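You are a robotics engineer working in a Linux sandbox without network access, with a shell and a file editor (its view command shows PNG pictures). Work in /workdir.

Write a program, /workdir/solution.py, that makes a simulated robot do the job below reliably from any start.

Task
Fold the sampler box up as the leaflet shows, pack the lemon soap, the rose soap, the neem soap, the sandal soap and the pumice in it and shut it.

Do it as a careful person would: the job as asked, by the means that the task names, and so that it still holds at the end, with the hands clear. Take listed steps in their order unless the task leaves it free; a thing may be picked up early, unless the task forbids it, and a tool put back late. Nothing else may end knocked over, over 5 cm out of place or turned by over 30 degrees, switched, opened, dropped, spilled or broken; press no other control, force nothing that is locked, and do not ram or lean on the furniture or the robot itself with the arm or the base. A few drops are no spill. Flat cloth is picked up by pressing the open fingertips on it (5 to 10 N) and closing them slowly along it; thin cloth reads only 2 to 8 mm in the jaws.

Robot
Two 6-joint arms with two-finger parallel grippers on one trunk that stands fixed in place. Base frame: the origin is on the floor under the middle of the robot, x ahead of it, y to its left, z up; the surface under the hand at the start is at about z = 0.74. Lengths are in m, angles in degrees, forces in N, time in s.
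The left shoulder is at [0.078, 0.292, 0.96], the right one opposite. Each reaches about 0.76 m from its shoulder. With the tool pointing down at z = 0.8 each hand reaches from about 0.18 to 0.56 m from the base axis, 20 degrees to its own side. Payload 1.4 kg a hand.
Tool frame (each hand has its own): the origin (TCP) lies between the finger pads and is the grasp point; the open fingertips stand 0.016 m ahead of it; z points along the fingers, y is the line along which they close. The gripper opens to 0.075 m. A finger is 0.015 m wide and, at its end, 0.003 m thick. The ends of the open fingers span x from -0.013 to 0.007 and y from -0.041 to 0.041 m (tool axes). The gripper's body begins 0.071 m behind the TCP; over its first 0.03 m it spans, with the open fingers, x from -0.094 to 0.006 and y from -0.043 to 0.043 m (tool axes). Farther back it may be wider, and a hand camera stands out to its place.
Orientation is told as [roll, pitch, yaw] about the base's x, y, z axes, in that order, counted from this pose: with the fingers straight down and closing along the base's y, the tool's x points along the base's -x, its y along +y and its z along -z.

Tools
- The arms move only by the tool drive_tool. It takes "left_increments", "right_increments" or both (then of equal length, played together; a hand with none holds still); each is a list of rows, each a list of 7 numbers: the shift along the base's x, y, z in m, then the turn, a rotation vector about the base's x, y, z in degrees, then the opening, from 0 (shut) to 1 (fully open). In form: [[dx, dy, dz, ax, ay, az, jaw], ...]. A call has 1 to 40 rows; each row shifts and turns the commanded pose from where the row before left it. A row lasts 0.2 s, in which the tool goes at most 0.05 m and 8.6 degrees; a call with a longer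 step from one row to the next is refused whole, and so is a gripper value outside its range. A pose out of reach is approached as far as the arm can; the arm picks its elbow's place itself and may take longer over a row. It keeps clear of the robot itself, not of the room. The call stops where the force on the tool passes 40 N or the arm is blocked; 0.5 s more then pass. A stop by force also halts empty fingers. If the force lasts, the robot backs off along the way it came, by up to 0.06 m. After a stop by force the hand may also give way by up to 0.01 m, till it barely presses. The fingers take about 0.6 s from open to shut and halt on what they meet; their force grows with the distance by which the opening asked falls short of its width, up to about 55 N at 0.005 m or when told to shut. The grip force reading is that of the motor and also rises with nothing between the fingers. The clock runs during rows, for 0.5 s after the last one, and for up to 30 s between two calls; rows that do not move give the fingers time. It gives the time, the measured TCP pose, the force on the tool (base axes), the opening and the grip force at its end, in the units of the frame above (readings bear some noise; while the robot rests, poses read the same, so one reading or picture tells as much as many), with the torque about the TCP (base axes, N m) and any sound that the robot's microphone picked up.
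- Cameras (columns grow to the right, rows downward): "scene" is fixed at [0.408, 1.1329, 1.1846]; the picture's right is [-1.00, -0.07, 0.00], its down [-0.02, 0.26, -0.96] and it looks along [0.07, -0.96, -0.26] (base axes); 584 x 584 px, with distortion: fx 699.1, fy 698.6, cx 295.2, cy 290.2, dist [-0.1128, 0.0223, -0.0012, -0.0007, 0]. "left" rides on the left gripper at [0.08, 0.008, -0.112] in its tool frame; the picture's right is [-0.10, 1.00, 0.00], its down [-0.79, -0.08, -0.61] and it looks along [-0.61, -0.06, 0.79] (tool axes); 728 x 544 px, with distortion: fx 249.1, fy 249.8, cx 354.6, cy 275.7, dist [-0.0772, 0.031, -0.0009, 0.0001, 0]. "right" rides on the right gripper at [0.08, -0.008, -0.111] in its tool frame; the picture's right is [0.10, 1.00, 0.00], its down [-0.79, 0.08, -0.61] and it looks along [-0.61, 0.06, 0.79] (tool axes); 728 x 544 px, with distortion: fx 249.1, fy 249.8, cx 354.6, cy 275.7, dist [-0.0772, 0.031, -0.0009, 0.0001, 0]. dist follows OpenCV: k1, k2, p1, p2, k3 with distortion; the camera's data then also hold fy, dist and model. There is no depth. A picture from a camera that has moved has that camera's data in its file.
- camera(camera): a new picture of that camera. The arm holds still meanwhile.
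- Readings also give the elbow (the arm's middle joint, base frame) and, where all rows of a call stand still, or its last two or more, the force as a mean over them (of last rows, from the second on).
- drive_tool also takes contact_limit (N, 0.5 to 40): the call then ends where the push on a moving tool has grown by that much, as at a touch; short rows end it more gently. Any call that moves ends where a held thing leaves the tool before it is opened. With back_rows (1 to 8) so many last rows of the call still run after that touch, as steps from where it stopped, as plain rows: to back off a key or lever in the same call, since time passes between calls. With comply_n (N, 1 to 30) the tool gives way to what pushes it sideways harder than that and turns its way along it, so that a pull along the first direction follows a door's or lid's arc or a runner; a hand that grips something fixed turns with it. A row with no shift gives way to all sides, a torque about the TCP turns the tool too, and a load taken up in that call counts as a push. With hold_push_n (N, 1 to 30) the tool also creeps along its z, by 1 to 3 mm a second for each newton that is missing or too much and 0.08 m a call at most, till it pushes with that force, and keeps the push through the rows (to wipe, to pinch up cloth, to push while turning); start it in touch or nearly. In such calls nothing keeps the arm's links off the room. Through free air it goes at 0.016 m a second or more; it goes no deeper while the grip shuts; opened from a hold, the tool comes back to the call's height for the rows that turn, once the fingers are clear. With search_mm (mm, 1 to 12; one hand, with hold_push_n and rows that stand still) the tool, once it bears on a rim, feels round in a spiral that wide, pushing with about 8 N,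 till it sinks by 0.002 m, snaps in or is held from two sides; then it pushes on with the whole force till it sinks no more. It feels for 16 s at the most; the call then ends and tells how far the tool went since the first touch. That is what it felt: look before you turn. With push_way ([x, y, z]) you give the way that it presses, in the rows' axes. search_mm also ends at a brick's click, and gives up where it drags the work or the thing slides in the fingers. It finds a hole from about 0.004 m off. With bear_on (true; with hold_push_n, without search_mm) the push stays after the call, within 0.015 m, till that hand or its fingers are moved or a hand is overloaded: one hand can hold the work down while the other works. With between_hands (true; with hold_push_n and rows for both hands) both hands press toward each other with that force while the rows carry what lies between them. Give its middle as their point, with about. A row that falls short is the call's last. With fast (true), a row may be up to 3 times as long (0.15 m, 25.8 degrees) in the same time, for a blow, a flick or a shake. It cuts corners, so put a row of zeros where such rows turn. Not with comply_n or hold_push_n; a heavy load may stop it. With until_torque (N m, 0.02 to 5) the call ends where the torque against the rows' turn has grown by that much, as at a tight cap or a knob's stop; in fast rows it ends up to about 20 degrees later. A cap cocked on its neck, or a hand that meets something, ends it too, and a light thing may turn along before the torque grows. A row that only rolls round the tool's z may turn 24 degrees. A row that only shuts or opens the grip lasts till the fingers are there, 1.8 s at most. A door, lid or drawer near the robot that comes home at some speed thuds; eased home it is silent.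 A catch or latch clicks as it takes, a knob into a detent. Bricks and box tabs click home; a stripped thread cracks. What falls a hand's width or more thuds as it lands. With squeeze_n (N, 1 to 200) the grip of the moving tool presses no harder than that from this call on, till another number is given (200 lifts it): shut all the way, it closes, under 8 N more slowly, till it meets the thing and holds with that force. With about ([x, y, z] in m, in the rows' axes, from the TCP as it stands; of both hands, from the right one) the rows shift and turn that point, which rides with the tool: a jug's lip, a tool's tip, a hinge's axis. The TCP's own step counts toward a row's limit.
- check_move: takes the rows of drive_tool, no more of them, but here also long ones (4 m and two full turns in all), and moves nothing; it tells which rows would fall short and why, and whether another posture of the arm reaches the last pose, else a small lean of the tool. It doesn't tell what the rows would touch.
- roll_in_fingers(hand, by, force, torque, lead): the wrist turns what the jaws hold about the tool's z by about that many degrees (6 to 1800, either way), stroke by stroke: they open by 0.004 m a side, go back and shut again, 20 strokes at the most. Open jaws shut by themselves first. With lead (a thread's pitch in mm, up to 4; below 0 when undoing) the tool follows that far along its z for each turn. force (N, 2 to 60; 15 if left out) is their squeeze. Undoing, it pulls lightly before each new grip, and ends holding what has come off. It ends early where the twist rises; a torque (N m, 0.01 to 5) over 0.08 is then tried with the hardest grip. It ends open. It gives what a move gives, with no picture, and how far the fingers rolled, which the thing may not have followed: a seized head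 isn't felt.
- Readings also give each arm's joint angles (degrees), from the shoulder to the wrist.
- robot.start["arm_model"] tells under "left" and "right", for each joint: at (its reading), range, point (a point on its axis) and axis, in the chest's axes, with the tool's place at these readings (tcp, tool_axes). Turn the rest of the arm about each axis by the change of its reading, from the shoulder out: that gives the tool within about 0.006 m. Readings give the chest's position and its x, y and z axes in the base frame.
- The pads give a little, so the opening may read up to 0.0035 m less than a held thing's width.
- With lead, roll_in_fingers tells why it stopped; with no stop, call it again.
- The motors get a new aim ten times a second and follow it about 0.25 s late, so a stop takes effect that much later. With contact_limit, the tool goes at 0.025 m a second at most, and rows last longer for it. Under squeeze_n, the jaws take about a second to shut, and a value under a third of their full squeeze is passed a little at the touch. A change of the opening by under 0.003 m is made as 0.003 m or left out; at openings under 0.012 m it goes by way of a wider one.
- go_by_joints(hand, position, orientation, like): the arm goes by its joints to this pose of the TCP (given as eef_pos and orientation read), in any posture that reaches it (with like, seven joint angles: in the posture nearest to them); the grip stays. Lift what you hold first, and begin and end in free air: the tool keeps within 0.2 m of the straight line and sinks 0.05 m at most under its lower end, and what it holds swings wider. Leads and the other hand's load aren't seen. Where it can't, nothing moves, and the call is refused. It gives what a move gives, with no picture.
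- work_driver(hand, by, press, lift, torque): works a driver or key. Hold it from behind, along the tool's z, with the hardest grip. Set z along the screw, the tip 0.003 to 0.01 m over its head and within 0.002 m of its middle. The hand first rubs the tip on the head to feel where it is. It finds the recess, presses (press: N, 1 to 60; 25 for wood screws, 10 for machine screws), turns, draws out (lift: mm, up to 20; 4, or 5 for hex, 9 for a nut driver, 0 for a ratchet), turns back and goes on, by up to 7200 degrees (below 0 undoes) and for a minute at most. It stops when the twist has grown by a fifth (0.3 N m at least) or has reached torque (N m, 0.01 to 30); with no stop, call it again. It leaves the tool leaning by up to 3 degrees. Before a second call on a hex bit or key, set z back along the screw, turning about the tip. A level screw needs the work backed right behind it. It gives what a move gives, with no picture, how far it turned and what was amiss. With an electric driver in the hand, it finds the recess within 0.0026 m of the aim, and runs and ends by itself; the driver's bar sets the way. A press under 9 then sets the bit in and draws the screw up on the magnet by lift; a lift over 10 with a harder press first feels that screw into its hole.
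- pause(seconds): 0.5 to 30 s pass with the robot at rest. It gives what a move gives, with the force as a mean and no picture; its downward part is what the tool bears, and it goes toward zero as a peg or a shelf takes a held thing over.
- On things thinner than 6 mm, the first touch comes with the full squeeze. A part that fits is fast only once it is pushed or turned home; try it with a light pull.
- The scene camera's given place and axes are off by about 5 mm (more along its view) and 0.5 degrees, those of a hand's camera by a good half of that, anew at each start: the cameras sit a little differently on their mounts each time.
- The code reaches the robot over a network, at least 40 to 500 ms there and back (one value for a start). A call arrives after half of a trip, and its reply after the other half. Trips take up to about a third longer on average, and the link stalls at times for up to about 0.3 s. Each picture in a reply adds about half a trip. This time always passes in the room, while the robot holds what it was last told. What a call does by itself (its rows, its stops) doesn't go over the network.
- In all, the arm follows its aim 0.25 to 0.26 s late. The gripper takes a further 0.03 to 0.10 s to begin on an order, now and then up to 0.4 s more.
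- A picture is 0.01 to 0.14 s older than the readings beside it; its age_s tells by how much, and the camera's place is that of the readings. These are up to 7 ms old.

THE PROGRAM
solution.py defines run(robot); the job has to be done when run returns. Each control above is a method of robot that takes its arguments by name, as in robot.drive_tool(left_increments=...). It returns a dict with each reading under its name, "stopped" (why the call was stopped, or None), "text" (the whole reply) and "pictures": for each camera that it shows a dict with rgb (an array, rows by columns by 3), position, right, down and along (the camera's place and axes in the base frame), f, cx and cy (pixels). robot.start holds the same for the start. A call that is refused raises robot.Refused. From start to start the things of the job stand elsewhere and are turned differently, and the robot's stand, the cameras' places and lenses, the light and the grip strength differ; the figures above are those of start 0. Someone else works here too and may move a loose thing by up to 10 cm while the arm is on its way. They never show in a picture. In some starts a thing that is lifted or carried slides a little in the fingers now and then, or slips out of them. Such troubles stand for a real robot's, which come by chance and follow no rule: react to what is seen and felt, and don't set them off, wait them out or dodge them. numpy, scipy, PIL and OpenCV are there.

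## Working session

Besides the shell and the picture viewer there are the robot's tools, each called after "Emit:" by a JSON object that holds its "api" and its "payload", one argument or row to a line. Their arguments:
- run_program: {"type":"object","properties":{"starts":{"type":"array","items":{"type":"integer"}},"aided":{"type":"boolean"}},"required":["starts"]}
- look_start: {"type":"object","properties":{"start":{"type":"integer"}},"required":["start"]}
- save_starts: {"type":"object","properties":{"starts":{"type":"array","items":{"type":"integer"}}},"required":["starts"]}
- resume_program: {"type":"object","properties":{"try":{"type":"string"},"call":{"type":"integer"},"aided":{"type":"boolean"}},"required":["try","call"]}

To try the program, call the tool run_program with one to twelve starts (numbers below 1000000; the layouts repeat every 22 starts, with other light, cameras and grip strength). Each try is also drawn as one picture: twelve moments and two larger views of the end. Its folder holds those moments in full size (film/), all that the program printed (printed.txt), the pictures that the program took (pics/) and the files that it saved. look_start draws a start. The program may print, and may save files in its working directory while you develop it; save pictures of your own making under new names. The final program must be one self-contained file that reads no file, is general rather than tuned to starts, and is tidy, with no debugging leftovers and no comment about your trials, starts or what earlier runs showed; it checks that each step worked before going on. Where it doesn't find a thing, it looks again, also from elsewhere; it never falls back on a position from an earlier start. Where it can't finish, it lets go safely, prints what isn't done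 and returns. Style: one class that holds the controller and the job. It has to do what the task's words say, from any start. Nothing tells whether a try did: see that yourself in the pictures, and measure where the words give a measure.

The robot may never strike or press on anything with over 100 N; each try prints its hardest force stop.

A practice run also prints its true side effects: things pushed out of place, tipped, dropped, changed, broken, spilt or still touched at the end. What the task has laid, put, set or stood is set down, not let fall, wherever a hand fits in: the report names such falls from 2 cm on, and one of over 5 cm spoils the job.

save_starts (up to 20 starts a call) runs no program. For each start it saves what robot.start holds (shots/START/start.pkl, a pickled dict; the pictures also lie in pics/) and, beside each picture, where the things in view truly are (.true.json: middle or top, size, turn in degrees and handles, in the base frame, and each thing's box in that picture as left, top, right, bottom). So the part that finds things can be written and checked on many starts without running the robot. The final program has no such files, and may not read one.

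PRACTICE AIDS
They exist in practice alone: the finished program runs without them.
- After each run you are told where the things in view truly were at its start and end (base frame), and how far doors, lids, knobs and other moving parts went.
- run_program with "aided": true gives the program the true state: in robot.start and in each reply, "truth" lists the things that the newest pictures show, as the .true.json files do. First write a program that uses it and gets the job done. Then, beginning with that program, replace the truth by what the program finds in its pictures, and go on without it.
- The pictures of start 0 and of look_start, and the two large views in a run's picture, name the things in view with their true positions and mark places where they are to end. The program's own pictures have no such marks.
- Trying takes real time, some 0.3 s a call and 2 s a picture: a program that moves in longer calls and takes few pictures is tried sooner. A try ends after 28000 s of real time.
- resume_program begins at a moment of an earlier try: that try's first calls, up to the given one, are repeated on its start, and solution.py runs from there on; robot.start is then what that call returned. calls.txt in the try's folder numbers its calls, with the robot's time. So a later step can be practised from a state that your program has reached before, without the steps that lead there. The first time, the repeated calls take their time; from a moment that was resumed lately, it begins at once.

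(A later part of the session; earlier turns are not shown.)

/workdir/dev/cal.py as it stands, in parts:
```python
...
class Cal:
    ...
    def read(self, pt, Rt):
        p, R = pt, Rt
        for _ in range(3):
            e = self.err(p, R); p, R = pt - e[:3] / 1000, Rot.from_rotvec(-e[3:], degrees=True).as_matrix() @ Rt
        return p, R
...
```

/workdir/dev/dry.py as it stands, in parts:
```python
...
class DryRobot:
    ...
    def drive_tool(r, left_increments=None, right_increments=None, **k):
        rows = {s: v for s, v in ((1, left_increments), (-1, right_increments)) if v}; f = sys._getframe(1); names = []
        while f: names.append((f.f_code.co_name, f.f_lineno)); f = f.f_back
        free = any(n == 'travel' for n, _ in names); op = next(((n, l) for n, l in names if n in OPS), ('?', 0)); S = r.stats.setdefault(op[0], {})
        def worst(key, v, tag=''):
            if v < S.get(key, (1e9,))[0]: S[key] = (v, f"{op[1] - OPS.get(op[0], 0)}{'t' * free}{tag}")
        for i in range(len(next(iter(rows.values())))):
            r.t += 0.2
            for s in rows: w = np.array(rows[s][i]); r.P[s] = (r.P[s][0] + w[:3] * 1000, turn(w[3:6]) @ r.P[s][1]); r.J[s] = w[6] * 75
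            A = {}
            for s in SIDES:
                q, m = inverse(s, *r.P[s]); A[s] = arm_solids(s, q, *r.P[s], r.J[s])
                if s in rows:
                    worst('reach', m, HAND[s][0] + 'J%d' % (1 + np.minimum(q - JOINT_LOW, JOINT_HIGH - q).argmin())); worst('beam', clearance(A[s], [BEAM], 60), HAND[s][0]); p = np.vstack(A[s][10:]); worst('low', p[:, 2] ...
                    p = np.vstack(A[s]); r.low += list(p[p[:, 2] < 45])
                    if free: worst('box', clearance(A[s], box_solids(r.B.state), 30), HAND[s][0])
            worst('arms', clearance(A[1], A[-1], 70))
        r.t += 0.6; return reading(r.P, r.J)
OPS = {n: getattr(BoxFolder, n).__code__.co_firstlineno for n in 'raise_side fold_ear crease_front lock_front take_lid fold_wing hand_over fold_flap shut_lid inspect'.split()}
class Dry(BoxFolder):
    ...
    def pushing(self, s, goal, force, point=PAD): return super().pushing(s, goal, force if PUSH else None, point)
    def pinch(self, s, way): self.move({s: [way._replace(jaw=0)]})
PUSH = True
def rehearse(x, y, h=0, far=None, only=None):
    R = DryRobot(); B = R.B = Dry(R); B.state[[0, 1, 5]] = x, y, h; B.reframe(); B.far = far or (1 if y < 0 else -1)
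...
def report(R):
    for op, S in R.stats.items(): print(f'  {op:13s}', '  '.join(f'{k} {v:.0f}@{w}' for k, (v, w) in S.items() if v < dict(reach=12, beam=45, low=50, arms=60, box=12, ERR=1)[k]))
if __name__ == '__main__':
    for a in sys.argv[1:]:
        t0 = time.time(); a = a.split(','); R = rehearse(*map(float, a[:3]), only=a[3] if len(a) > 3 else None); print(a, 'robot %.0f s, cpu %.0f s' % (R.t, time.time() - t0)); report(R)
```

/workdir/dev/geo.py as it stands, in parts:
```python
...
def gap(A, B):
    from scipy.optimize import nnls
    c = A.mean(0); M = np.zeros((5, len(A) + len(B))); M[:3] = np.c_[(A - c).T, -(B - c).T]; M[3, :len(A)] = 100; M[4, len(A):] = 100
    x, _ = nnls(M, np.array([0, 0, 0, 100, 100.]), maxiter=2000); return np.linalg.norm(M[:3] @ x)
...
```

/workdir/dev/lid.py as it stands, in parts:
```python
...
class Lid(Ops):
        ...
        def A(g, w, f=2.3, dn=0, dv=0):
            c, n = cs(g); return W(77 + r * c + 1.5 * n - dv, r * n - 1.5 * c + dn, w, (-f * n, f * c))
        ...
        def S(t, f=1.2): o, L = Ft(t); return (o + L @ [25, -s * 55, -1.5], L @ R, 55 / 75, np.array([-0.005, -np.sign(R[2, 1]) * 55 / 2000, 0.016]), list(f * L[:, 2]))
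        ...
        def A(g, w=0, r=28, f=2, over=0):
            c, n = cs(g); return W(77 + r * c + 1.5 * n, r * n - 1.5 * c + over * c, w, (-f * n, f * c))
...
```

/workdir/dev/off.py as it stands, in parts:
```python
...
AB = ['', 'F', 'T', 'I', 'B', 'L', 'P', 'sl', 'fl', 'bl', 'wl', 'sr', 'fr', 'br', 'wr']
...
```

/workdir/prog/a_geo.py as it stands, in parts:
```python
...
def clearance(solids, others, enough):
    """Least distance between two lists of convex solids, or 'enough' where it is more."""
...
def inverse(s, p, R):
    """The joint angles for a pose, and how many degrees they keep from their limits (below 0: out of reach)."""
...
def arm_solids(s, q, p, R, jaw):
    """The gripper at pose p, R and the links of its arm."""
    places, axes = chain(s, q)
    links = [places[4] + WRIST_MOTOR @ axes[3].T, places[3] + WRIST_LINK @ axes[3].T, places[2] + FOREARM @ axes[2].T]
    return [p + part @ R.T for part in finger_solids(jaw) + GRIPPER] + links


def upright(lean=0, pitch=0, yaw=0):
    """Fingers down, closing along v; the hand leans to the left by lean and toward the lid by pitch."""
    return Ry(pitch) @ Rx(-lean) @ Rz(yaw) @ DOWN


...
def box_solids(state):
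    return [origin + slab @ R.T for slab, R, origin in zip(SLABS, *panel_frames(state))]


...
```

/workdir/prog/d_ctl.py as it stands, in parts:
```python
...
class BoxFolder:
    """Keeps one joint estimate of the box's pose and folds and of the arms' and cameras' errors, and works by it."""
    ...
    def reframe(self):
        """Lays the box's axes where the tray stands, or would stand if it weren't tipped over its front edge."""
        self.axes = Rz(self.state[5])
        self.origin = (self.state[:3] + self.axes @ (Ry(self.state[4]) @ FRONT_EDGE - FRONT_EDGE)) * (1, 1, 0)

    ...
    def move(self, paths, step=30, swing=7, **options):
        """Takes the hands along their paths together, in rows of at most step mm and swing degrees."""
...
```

```bash
cd /workdir; python3 - <<'E'
p='/workdir/dev/dry.py'; t=open(p).read()
t=t.replace("PUSH = True\n","""    def move(self, paths, **k):
        self.last = {**getattr(self, 'last', {}), **{s: p[-1] for s, p in paths.items()}}; super().move(paths, **k)
    def tip(self, s, point=PAD): w = self.last[s]; return w.place + w.axes @ (point - w.point)
PUSH = os.environ.get('PUSH', '0') == '1'
PARTS = ['f'] * 10 + ['body', 'motor', 'boom', 'cam', 'J5', 'link', 'fore']
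def pair(A, B): g, a, b = min((gap(x, y), a, b) for x, a in zip(A, PARTS) for y, b in zip(B, PARTS)); return f':{a}/{b}'
""")
t=t.replace("worst('arms', clearance(A[1], A[-1], 70))","g = clearance(A[1], A[-1], 70); worst('arms', g, pair(A[1], A[-1]) if g < min(60, S.get('arms', (60,))[0]) else '')")
open(p,'w').write(t)
E
python3 dev/dry.py 350,-85,0 380,-85,0; PUSH=1 python3 dev/dry.py 350,-85,0; grep -n "" prog/f_tray.py | sed -n '22,24p;60,62p'; grep -n "def " prog/g_lid.py
```

```text
['350', '-85', '0'] robot 464 s, cpu 4 s
  raise_side    arms 14@33:body/f
  inspect       reach 7@4tlJ4  arms 7@3t:J5/body
  fold_ear      beam 39@26l  low 45@25r  arms 0@32:J5/J5
  crease_front  beam 0@5l
  lock_front    beam 0@32r  arms 23@35:body/f
  take_lid      reach 1@24trJ6  beam 0@6r  box 2@24tr
  fold_wing     reach 4@4trJ6  arms 0@9:J5/body
  hand_over     
  fold_flap     low 25@19l
  shut_lid      arms 0@45:f/body
['380', '-85', '0'] robot 464 s, cpu 3 s
  raise_side    arms 14@33:body/f
  inspect       reach -11@4tlJ4  arms 10@3t:J5/body
  fold_ear      reach -36@26lJ4  beam 44@26l  low 45@25l  arms 0@33:J5/J5
  crease_front  reach 6@8lJ4  beam 6@5l
  lock_front    beam 13@31r  arms 23@35:body/f
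  take_lid      reach 3@15lJ4  beam 26@6r  box 8@24tr
  fold_wing     reach 6@4trJ6  arms 1@9:J5/body
  hand_over     reach 11@2trJ4
  fold_flap     low 25@19l
  shut_lid      arms 0@45:f/body
['350', '-85', '0'] robot 486 s, cpu 4 s
  raise_side    low 46@20l  arms 14@21:J5/J5
  inspect       reach 7@4tlJ4  arms 7@3t:J5/body
  fold_ear      beam 35@26r  low 44@26r  arms 0@31:J5/J5
  crease_front  beam 0@7l
  lock_front    beam 0@32r  arms 28@35:body/body
  take_lid      reach 1@24trJ6  beam 0@6r  box 3@24tr
  fold_wing     reach 4@4trJ6  arms 0@9:J5/body
  hand_over     
  fold_flap     low 25@19l
  shut_lid      arms 0@45:f/body
22:    def raise_side(self, s):
23:        """Pries a side wall up by its edge, folds it far over and lets it spring back to upright."""
24:        def at(v, z, lean=0, inward=0, up=0):
60:
61:    def fold_ear(self, s, end):
62:        """Sweeps an ear round with one finger, then folds it far over between the fingers and lets it spring back."""
3:    def lid(self):
9:    def expect_lid(self, back, lid, sigma, tipped=0):
17:    def take_lid(self, s):
26:        def grip(frame, jaw=0, out=0, **more):
48:    def fold_wing(self, s):
63:        def finger(v, n, jaw, force=(0, 0)):
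68:        def face(a, jaw=55, force=0, over=0):
87:    def hand_over(self, s):
96:    def fold_flap(self, s):
98:        def frame(t):
101:        def backing(t, force=0, up=25, v=55, off=1.5):
118:    def fold_lid(self):
131:    def shut_lid(self):
135:        def pushing(R, place, normal, force, off):
139:        def on_flap(back, lid, flap, force=0, off=0):
144:        def on_lid(lid, force=0, off=0):
148:        def fork(lid, flap, inward=0, down=0, up=0, front=None):
157:        def stop(u, z=38, force=0):
```

```bash
cd /workdir; python3 - <<'E'
p='/workdir/dev/dry.py'; t=open(p).read()
t=t.replace("S = r.stats.setdefault(op[0], {})","S = r.stats.setdefault(op[0] + (f' {op[2]} {op[1] - OPS.get(op[0], 0)}' if FINE else ''), {})")
t=t.replace("names.append((f.f_code.co_name, f.f_lineno))","names.append((f.f_code.co_name, f.f_lineno, ','.join(str(f.f_locals[k]) for k in ('s', 'end') if k in f.f_locals and f.f_code.co_name in OPS)))")
t=t.replace("for n, _ in names); op = next(((n, l) for n, l in names if n in OPS), ('?', 0))","for n, *_ in names); op = next((a for a in names if a[0] in OPS), ('?', 0, ''))")
t=t.replace("PUSH = os","FINE = os.environ.get('FINE'); PUSH = os")
t=t.replace("""    for op, S in R.stats.items(): print(f'  {op:13s}', '  '.join(f'{k} {v:.0f}@{w}' for k, (v, w) in S.items() if v < dict(reach=12, beam=45, low=50, arms=60, box=12, ERR=1)[k]))""","""    for op, S in R.stats.items():
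        t = '  '.join(f'{k} {v:.0f}@{w}' for k, (v, w) in S.items() if v < dict(reach=8, beam=30, low=40, arms=45, box=10, ERR=1)[k])
        if t: print(f'  {op:18s}', t)""")
open(p,'w').write(t)
E
FINE=1 python3 dev/dry.py 365,-85,0;  FINE=1 python3 dev/dry.py 365,0,0
```

```text
['365', '-85', '0'] robot 464 s, cpu 4 s
  raise_side 1,-1 21 arms 19@21:J5/J5
  raise_side 1,-1 23 arms 42@23:J5/J5
  raise_side 1,-1 32 arms 20@32:body/f
  raise_side 1,-1 33 arms 14@33:body/f
  raise_side 1,-1 35 arms 18@35:body/f
  inspect 1 3        arms 9@3t:J5/body
  inspect 1 4        reach 1@4tlJ4
  raise_side -1,-1 21 arms 34@21:J5/link
  raise_side -1,-1 32 arms 20@32:f/body
  raise_side -1,-1 33 arms 14@33:f/body
  raise_side -1,-1 35 arms 18@35:f/body
  inspect -1 3       arms 32@3t:body/J5
  fold_ear 1,1 26    reach -2@26lJ4  arms 18@26:f/body
  fold_ear 1,1 27    arms 20@27:body/body
  fold_ear 1,1 29    arms 25@29:body/f
  fold_ear 1,1 31    arms 6@31:f/body
  fold_ear 1,1 32    reach 1@32lJ4  arms 8@32:f/body
  fold_ear 1,1 33    arms 6@33:f/body
  fold_ear 1,-1 26   arms 15@26:f/f
  fold_ear 1,-1 27   arms 18@27:body/f
  fold_ear 1,-1 29   arms 23@29:J5/J5
  fold_ear 1,-1 31   arms 4@31:f/f
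  fold_ear 1,-1 32   arms 7@32:f/body
  fold_ear 1,-1 33   arms 0@33:J5/body
  fold_ear -1,1 26   arms 18@26:body/f
  fold_ear -1,1 27   arms 20@27:body/body
  fold_ear -1,1 29   arms 25@29:f/body
  fold_ear -1,1 31   arms 6@31:body/f
  fold_ear -1,1 32   arms 8@32:body/f
  fold_ear -1,1 33   arms 6@33:body/f
  fold_ear -1,-1 26  arms 4@26:J5/J5
  fold_ear -1,-1 27  arms 5@27:J5/J5
  fold_ear -1,-1 29  arms 16@29:J5/J5
  fold_ear -1,-1 31  arms 0@31:J5/J5
  fold_ear -1,-1 32  arms 0@32:J5/J5
  fold_ear -1,-1 33  arms 0@33:J5/J5
  crease_front 1 5   beam 0@5l
  crease_front 1 7   beam 6@7l
  lock_front -1 31   beam 0@31r
  lock_front -1 32   beam 1@32r
  lock_front -1 33   arms 34@33:body/f
  lock_front -1 35   arms 23@35:body/f
  lock_front -1 39   arms 27@39:body/body
  lock_front -1 40   arms 28@40:body/body
  lock_front -1 42   arms 28@42:body/body
  lock_front -1 45   arms 28@45:body/body
  lock_front -1 46   arms 36@46:body/body
  take_lid 1 6       beam 13@6r
  take_lid 1 23      beam 13@23r
  take_lid 1 24      reach 2@24trJ6  box 7@24tr
  fold_wing -1 4     reach 5@4trJ6
  fold_wing 1 9      arms 1@9:J5/body
  fold_wing 1 11     arms 6@11:J5/body
  fold_flap -1 11    low 36@11l
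  fold_flap -1 14    low 29@14l
  fold_flap -1 17    low 29@17l
  fold_flap -1 19    low 25@19l
  shut_lid 1 43      arms 39@43:f/f
  shut_lid 1 44      arms 36@44:f/f
  shut_lid 1 45      arms 0@45:f/body
  shut_lid 1 46      arms 5@46:f/body
  shut_lid 1 50      arms 11@50:f/body
  shut_lid 1 52      arms 31@52:f/body
  shut_lid 1 54      arms 36@54:f/body
  shut_lid 1 56      arms 20@56:f/body
  shut_lid 1 58      arms 23@58:f/body
  shut_lid 1 59      arms 39@59:f/body
  shut_lid 1 60      arms 40@60:f/body
  shut_lid 1 61      arms 39@61:f/body
['365', '0', '0'] robot 351 s, cpu 3 s
  raise_side 1,-1 21 arms 30@21:J5/J5
  raise_side 1,-1 32 arms 20@32:body/f
  raise_side 1,-1 33 arms 14@33:body/f
  raise_side 1,-1 35 arms 18@35:body/f
  inspect 1 3        arms 18@3t:J5/body
  raise_side -1,-1 21 arms 30@21:J5/J5
  raise_side -1,-1 32 arms 20@32:f/body
  raise_side -1,-1 33 arms 14@33:f/body
  raise_side -1,-1 35 arms 18@35:f/body
  inspect -1 3       arms 20@3t:body/J5
  fold_ear 1,1 26    arms 18@26:f/body
  fold_ear 1,1 27    arms 20@27:body/body
  fold_ear 1,1 29    arms 25@29:body/f
  fold_ear 1,1 31    arms 6@31:f/body
  fold_ear 1,1 32    arms 8@32:f/body
  fold_ear 1,1 33    arms 6@33:f/body
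  fold_ear 1,-1 26   arms 13@26:J5/J5
  fold_ear 1,-1 27   arms 2@27:J5/J5
  fold_ear 1,-1 29   arms 5@29:J5/J5
  fold_ear 1,-1 31   arms 2@31:J5/J5
  fold_ear 1,-1 32   arms 6@32:J5/J5
  fold_ear 1,-1 33   arms 2@33:J5/body
  fold_ear -1,1 26   arms 18@26:body/f
  fold_ear -1,1 27   arms 20@27:body/body
  fold_ear -1,1 29   arms 25@29:f/body
  fold_ear -1,1 31   arms 6@31:body/f
  fold_ear -1,1 32   arms 8@32:body/f
  fold_ear -1,1 33   arms 6@33:body/f
  fold_ear -1,-1 26  arms 12@26:J5/J5
  fold_ear -1,-1 27  arms 2@27:J5/J5
  fold_ear -1,-1 29  arms 6@29:J5/J5
  fold_ear -1,-1 31  arms 1@31:J5/J5
  fold_ear -1,-1 32  arms 4@32:J5/J5
  fold_ear -1,-1 33  arms 2@33:body/J5
  crease_front -1 5  beam 0@5r
  crease_front -1 7  beam 6@7r
  lock_front 1 31    beam 0@31l
  lock_front 1 32    beam 1@32l
  lock_front 1 33    arms 34@33:f/body
  lock_front 1 35    arms 23@35:f/body
  lock_front 1 39    arms 27@39:body/body
  lock_front 1 40    arms 28@40:body/body
  lock_front 1 42    arms 28@42:body/body
  lock_front 1 45    arms 28@45:body/body
  lock_front 1 46    arms 36@46:body/body
  take_lid -1 6      beam 13@6l
  fold_lid           ERR 0@a place is out of reach
  shut_lid -1 29     beam 18@29tl  box 0@29tl
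  shut_lid -1 43     arms 39@43:f/f
  shut_lid -1 44     arms 36@44:f/f
  shut_lid -1 45     arms 0@45:body/f
  shut_lid -1 46     arms 5@46:body/f
  shut_lid -1 50     arms 11@50:body/f
  shut_lid -1 52     arms 31@52:body/f
  shut_lid -1 54     arms 36@54:body/f
  shut_lid -1 56     arms 20@56:body/f
  shut_lid -1 58     arms 23@58:body/f
  shut_lid -1 59     arms 39@59:body/f
  shut_lid -1 60     arms 40@60:body/f
  shut_lid -1 61     arms 39@61:body/f
```

```bash
cd /workdir; cat > /tmp/hopt.py <<'E'
exec(open('/workdir/dev/dry.py').read().split("if __name__")[0])
import itertools
def worker(x,y,op,s,*a):
    R=DryRobot(); B=R.B=Dry(R); B.state[[0,1,5]]=x,y,0; B.reframe(); L=[]
    if op=='fold_ear':
        B.state[5+AB.index('sl')]=B.state[5+AB.index('sr')]=90; B.state[5+FOLDS.index(('ear',s,a[0]))]=-39
    B.hold_down=lambda *a:(lambda *a,**k:B.goal[-s]); B.unhold=B.inspect=B.approach=lambda *a:None
    def mv(paths,**k):
        B.last={s:paths[s][-1]} if s in paths else B.last
        for w in paths.get(s,[]):
            for push in (None,1):
                if push and isinstance(w,Goal): continue
                g=B.aim(s,w)
                if push and w.push is not None: g=BoxFolder.pushing(B,s,g,w.push,w.point)
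                elif push: continue
                L.append(arm_solids(s,inverse(s,g.p,g.R)[0],g.p,g.R,g.jaw)); B.goal[s]=g
    B.move=mv; getattr(B,op)(s,*a); return L
def boxes(x,y,s,op):
    out=[]
    for ear in ((-39,90) if op=='fold_ear' else (-39,)):
        st=np.zeros(20); st[:2]=x,y; st[5+FOLDS.index(('side',-s))]=94
        for e in SIDES: st[5+FOLDS.index(('ear',-s,e))]=ear
        out+=[b for b,f in zip(box_solids(st),FOLDS) if isinstance(f,tuple) and f[0]!='wing' and f[1]==-s]
    return out
for op,a in (('raise_side',()),('fold_ear',(1,)),('fold_ear',(-1,))):
  for s in SIDES:
    cases=[(x,y,worker(x,y,op,s,*a)[::2],boxes(x,y,s,op)) for x,y in ((355,-90),(365,-40))]
    res=[]
    for u,v,lean,pitch,yaw in itertools.product((-95,-45,-20,0,25,45,90,140),(15,30,45,60),(20,30,40,50),(-20,0,15),(90,45)):
        sc=[]
        for x,y,W,bx in cases:
            R=upright(-s*lean,pitch,s*yaw); p=vec(x+u,y-s*v,2)-R@vec(4,0,16); q,m=inverse(-s,p,R)
            if m<6: break
            A=arm_solids(-s,q,p,R,0); b=clearance(A,bx,10); bm=clearance(A,[BEAM],40); low=np.vstack(A[10:])[:,2].min()
            if b<6 or bm<30 or low<45: break
            g=70
            for w in W:
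                g=clearance(A,w,g)
                if g<25: break
            if g<25: break
            sc.append((g,m,b,bm))
        else: res.append((np.min(sc,0).round(),(u,v,lean,pitch,yaw)))
    res.sort(key=lambda r:-r[0][0]); print(op,s,a)
    for r in [r for r in res if r[1][4]==90][:6]+[r for r in res if r[1][4]==45][:2]+[r for r in res if abs(r[1][0])<50][:3]: print('   ',r)
E
time python3 /tmp/hopt.py
```

```text
raise_side 1 ()
    (array([55., 25.,  9., 40.]), (-95, 45, 30, 0, 90))
    (array([51., 29.,  7., 40.]), (-95, 60, 20, 0, 90))
    (array([50., 12., 10., 40.]), (140, 60, 30, 15, 90))
    (array([47., 27., 10., 40.]), (-95, 30, 30, 0, 90))
    (array([44., 31., 10., 40.]), (-95, 45, 20, 0, 90))
    (array([43., 19., 10., 40.]), (-45, 30, 30, -20, 90))
    (array([70., 33., 10., 40.]), (140, 45, 30, 0, 45))
    (array([70., 28., 10., 40.]), (140, 60, 20, 0, 45))
    (array([43., 19., 10., 40.]), (-45, 30, 30, -20, 90))
    (array([36., 21., 10., 40.]), (-45, 15, 30, -20, 90))
    (array([36., 23., 10., 40.]), (-45, 45, 20, -20, 90))
raise_side -1 ()
    (array([55., 46.,  9., 40.]), (-95, 45, 30, 0, 90))
    (array([51., 52.,  7., 40.]), (-95, 60, 20, 0, 90))
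    (array([50., 30., 10., 40.]), (140, 60, 30, 0, 90))
    (array([47., 48., 10., 40.]), (-95, 30, 30, 0, 90))
    (array([44., 55., 10., 40.]), (-95, 45, 20, 0, 90))
    (array([43., 43., 10., 40.]), (-45, 30, 30, -20, 90))
    (array([70.,  6., 10., 40.]), (140, 45, 30, 0, 45))
    (array([70., 13., 10., 40.]), (140, 60, 30, 0, 45))
    (array([43., 43., 10., 40.]), (-45, 30, 30, -20, 90))
    (array([36., 46., 10., 40.]), (-45, 15, 30, -20, 90))
    (array([36., 49., 10., 40.]), (-45, 45, 20, -20, 90))
fold_ear 1 (1,)
    (array([48., 25.,  9., 40.]), (-95, 45, 30, 0, 90))
    (array([35., 27., 10., 40.]), (-95, 30, 30, 0, 90))
    (array([35., 29.,  7., 40.]), (-95, 60, 20, 0, 90))
    (array([36., 35., 10., 40.]), (140, 60, 30, 0, 45))
fold_ear -1 (1,)
    (array([47., 46.,  9., 40.]), (-95, 45, 30, 0, 90))
    (array([33., 48., 10., 40.]), (-95, 30, 30, 0, 90))
    (array([36., 13., 10., 40.]), (140, 60, 30, 0, 45))
fold_ear 1 (-1,)
    (array([70., 12., 10., 40.]), (140, 60, 30, 15, 90))
    (array([69.,  9., 10., 40.]), (140, 45, 30, 15, 90))
    (array([55., 43., 10., 40.]), (140, 60, 30, 0, 90))
    (array([47., 45., 10., 40.]), (140, 45, 30, 0, 90))
    (array([45., 42., 10., 40.]), (140, 60, 20, 0, 90))
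    (array([43., 46., 10., 40.]), (140, 30, 30, 0, 90))
    (array([70., 19., 10., 40.]), (90, 60, 20, 15, 45))
    (array([70., 31., 10., 40.]), (140, 30, 30, 0, 45))
fold_ear -1 (-1,)
    (array([55., 30., 10., 40.]), (140, 60, 30, 0, 90))
    (array([46., 26., 10., 40.]), (140, 45, 30, 0, 90))
    (array([45., 12., 10., 40.]), (140, 60, 20, 0, 90))
    (array([42., 20., 10., 40.]), (140, 30, 30, 0, 90))
    (array([41., 14., 10., 40.]), (140, 15, 30, 0, 90))
    (array([31., 17., 10., 40.]), (90, 45, 30, 15, 90))
    (array([70.,  6., 10., 40.]), (140, 45, 30, 0, 45))
    (array([70., 13., 10., 40.]), (140, 60, 30, 0, 45))
real	0m5.705s
user	0m5.764s
sys	0m0.060s
```

```bash
cd /workdir && ls -la prog dev && wc -l prog/*
```

```text
dev:
total 344
drwxr-xr-x 2 agent agent  4096 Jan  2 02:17 .
drwxr-xr-x 9 agent agent  4096 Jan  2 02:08 ..
-rw-r--r-- 1 agent agent  5028 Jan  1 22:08 base.py
-rw-r--r-- 1 agent agent  2041 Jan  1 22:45 box.py
-rw-r--r-- 1 agent agent  6115 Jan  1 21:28 cal.py
-rw-r--r-- 1 agent agent  1053 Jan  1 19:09 calfit.py
-rw-r--r-- 1 agent agent  2928 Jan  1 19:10 calmodel.py
-rw-r--r-- 1 agent agent  4615 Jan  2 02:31 dry.py
-rw-r--r-- 1 agent agent  1564 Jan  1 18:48 e1.py
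-rw-r--r-- 1 agent agent   418 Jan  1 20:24 e10.py
-rw-r--r-- 1 agent agent  1075 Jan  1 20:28 e11.py
-rw-r--r-- 1 agent agent   491 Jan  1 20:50 e12.py
-rw-r--r-- 1 agent agent  1395 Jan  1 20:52 e13.py
-rw-r--r-- 1 agent agent   542 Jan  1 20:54 e14.py
-rw-r--r-- 1 agent agent   755 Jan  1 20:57 e15.py
-rw-r--r-- 1 agent agent   719 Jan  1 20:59 e16.py
-rw-r--r-- 1 agent agent    82 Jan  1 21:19 e17.py
-rw-r--r-- 1 agent agent   715 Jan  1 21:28 e18.py
-rw-r--r-- 1 agent agent   631 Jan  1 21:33 e19.py
-rw-r--r-- 1 agent agent   674 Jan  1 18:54 e2.py
-rw-r--r-- 1 agent agent   303 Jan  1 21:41 e20.py
-rw-r--r-- 1 agent agent   548 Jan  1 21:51 e21.py
-rw-r--r-- 1 agent agent   822 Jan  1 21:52 e22.py
-rw-r--r-- 1 agent agent   226 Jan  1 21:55 e23.py
-rw-r--r-- 1 agent agent   218 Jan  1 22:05 e24.py
-rw-r--r-- 1 agent agent   339 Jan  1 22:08 e25.py
-rw-r--r-- 1 agent agent  1197 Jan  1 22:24 e26.py
-rw-r--r-- 1 agent agent   643 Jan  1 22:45 e27.py
-rw-r--r-- 1 agent agent  1173 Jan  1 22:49 e28.py
-rw-r--r-- 1 agent agent   241 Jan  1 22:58 e29.py
-rw-r--r-- 1 agent agent  1595 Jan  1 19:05 e3.py
-rw-r--r-- 1 agent agent  1572 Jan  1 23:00 e30.py
-rw-r--r-- 1 agent agent   212 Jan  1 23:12 e31.py
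-rw-r--r-- 1 agent agent   756 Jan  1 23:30 e32.py
-rw-r--r-- 1 agent agent  1008 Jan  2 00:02 e33.py
-rw-r--r-- 1 agent agent  1008 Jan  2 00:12 e34.py
-rw-r--r-- 1 agent agent    82 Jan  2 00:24 e35.py
-rw-r--r-- 1 agent agent   941 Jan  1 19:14 e4.py
-rw-r--r-- 1 agent agent  1315 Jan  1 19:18 e5.py
-rw-r--r-- 1 agent agent  1468 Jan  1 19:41 e6.py
-rw-r--r-- 1 agent agent  1442 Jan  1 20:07 e7.py
-rw-r--r-- 1 agent agent   551 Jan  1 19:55 e8.py
-rw-r--r-- 1 agent agent  2082 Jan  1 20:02 e9.py
-rw-r--r-- 1 agent agent   404 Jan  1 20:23 env.py
-rw-r--r-- 1 agent agent  2863 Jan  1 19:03 flat.py
-rw-r--r-- 1 agent agent   640 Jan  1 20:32 gaps.py
-rw-r--r-- 1 agent agent  2390 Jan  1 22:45 geo.py
-rw-r--r-- 1 agent agent  2549 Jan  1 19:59 kin.py
-rw-r--r-- 1 agent agent 76656 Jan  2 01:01 layouts.pkl
-rw-r--r-- 1 agent agent 18903 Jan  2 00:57 lid.py
-rw-r--r-- 1 agent agent   143 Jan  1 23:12 mk.sh
-rw-r--r-- 1 agent agent  2101 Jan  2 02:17 off.py
-rw-r--r-- 1 agent agent 19545 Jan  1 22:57 ops.py
-rw-r--r-- 1 agent agent  1272 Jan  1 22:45 plan.py
-rw-r--r-- 1 agent agent   782 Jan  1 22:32 sheet.py
-rw-r--r-- 1 agent agent  1047 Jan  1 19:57 stiff.py
-rw-r--r-- 1 agent agent  1142 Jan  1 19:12 tips.py

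prog:
total 88
drwxr-xr-x 2 agent agent  4096 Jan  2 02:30 .
drwxr-xr-x 9 agent agent  4096 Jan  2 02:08 ..
-rw-r--r-- 1 agent agent 13151 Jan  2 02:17 a_geo.py
-rw-r--r-- 1 agent agent 12190 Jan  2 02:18 b_see.py
-rw-r--r-- 1 agent agent  5704 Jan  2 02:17 c_find.py
-rw-r--r-- 1 agent agent 16748 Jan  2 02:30 d_ctl.py
-rw-r--r-- 1 agent agent  9345 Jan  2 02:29 f_tray.py
-rw-r--r-- 1 agent agent 10430 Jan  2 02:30 g_lid.py
  312 prog/a_geo.py
  232 prog/b_see.py
  101 prog/c_find.py
  341 prog/d_ctl.py
  183 prog/f_tray.py
  195 prog/g_lid.py
 1364 total
```

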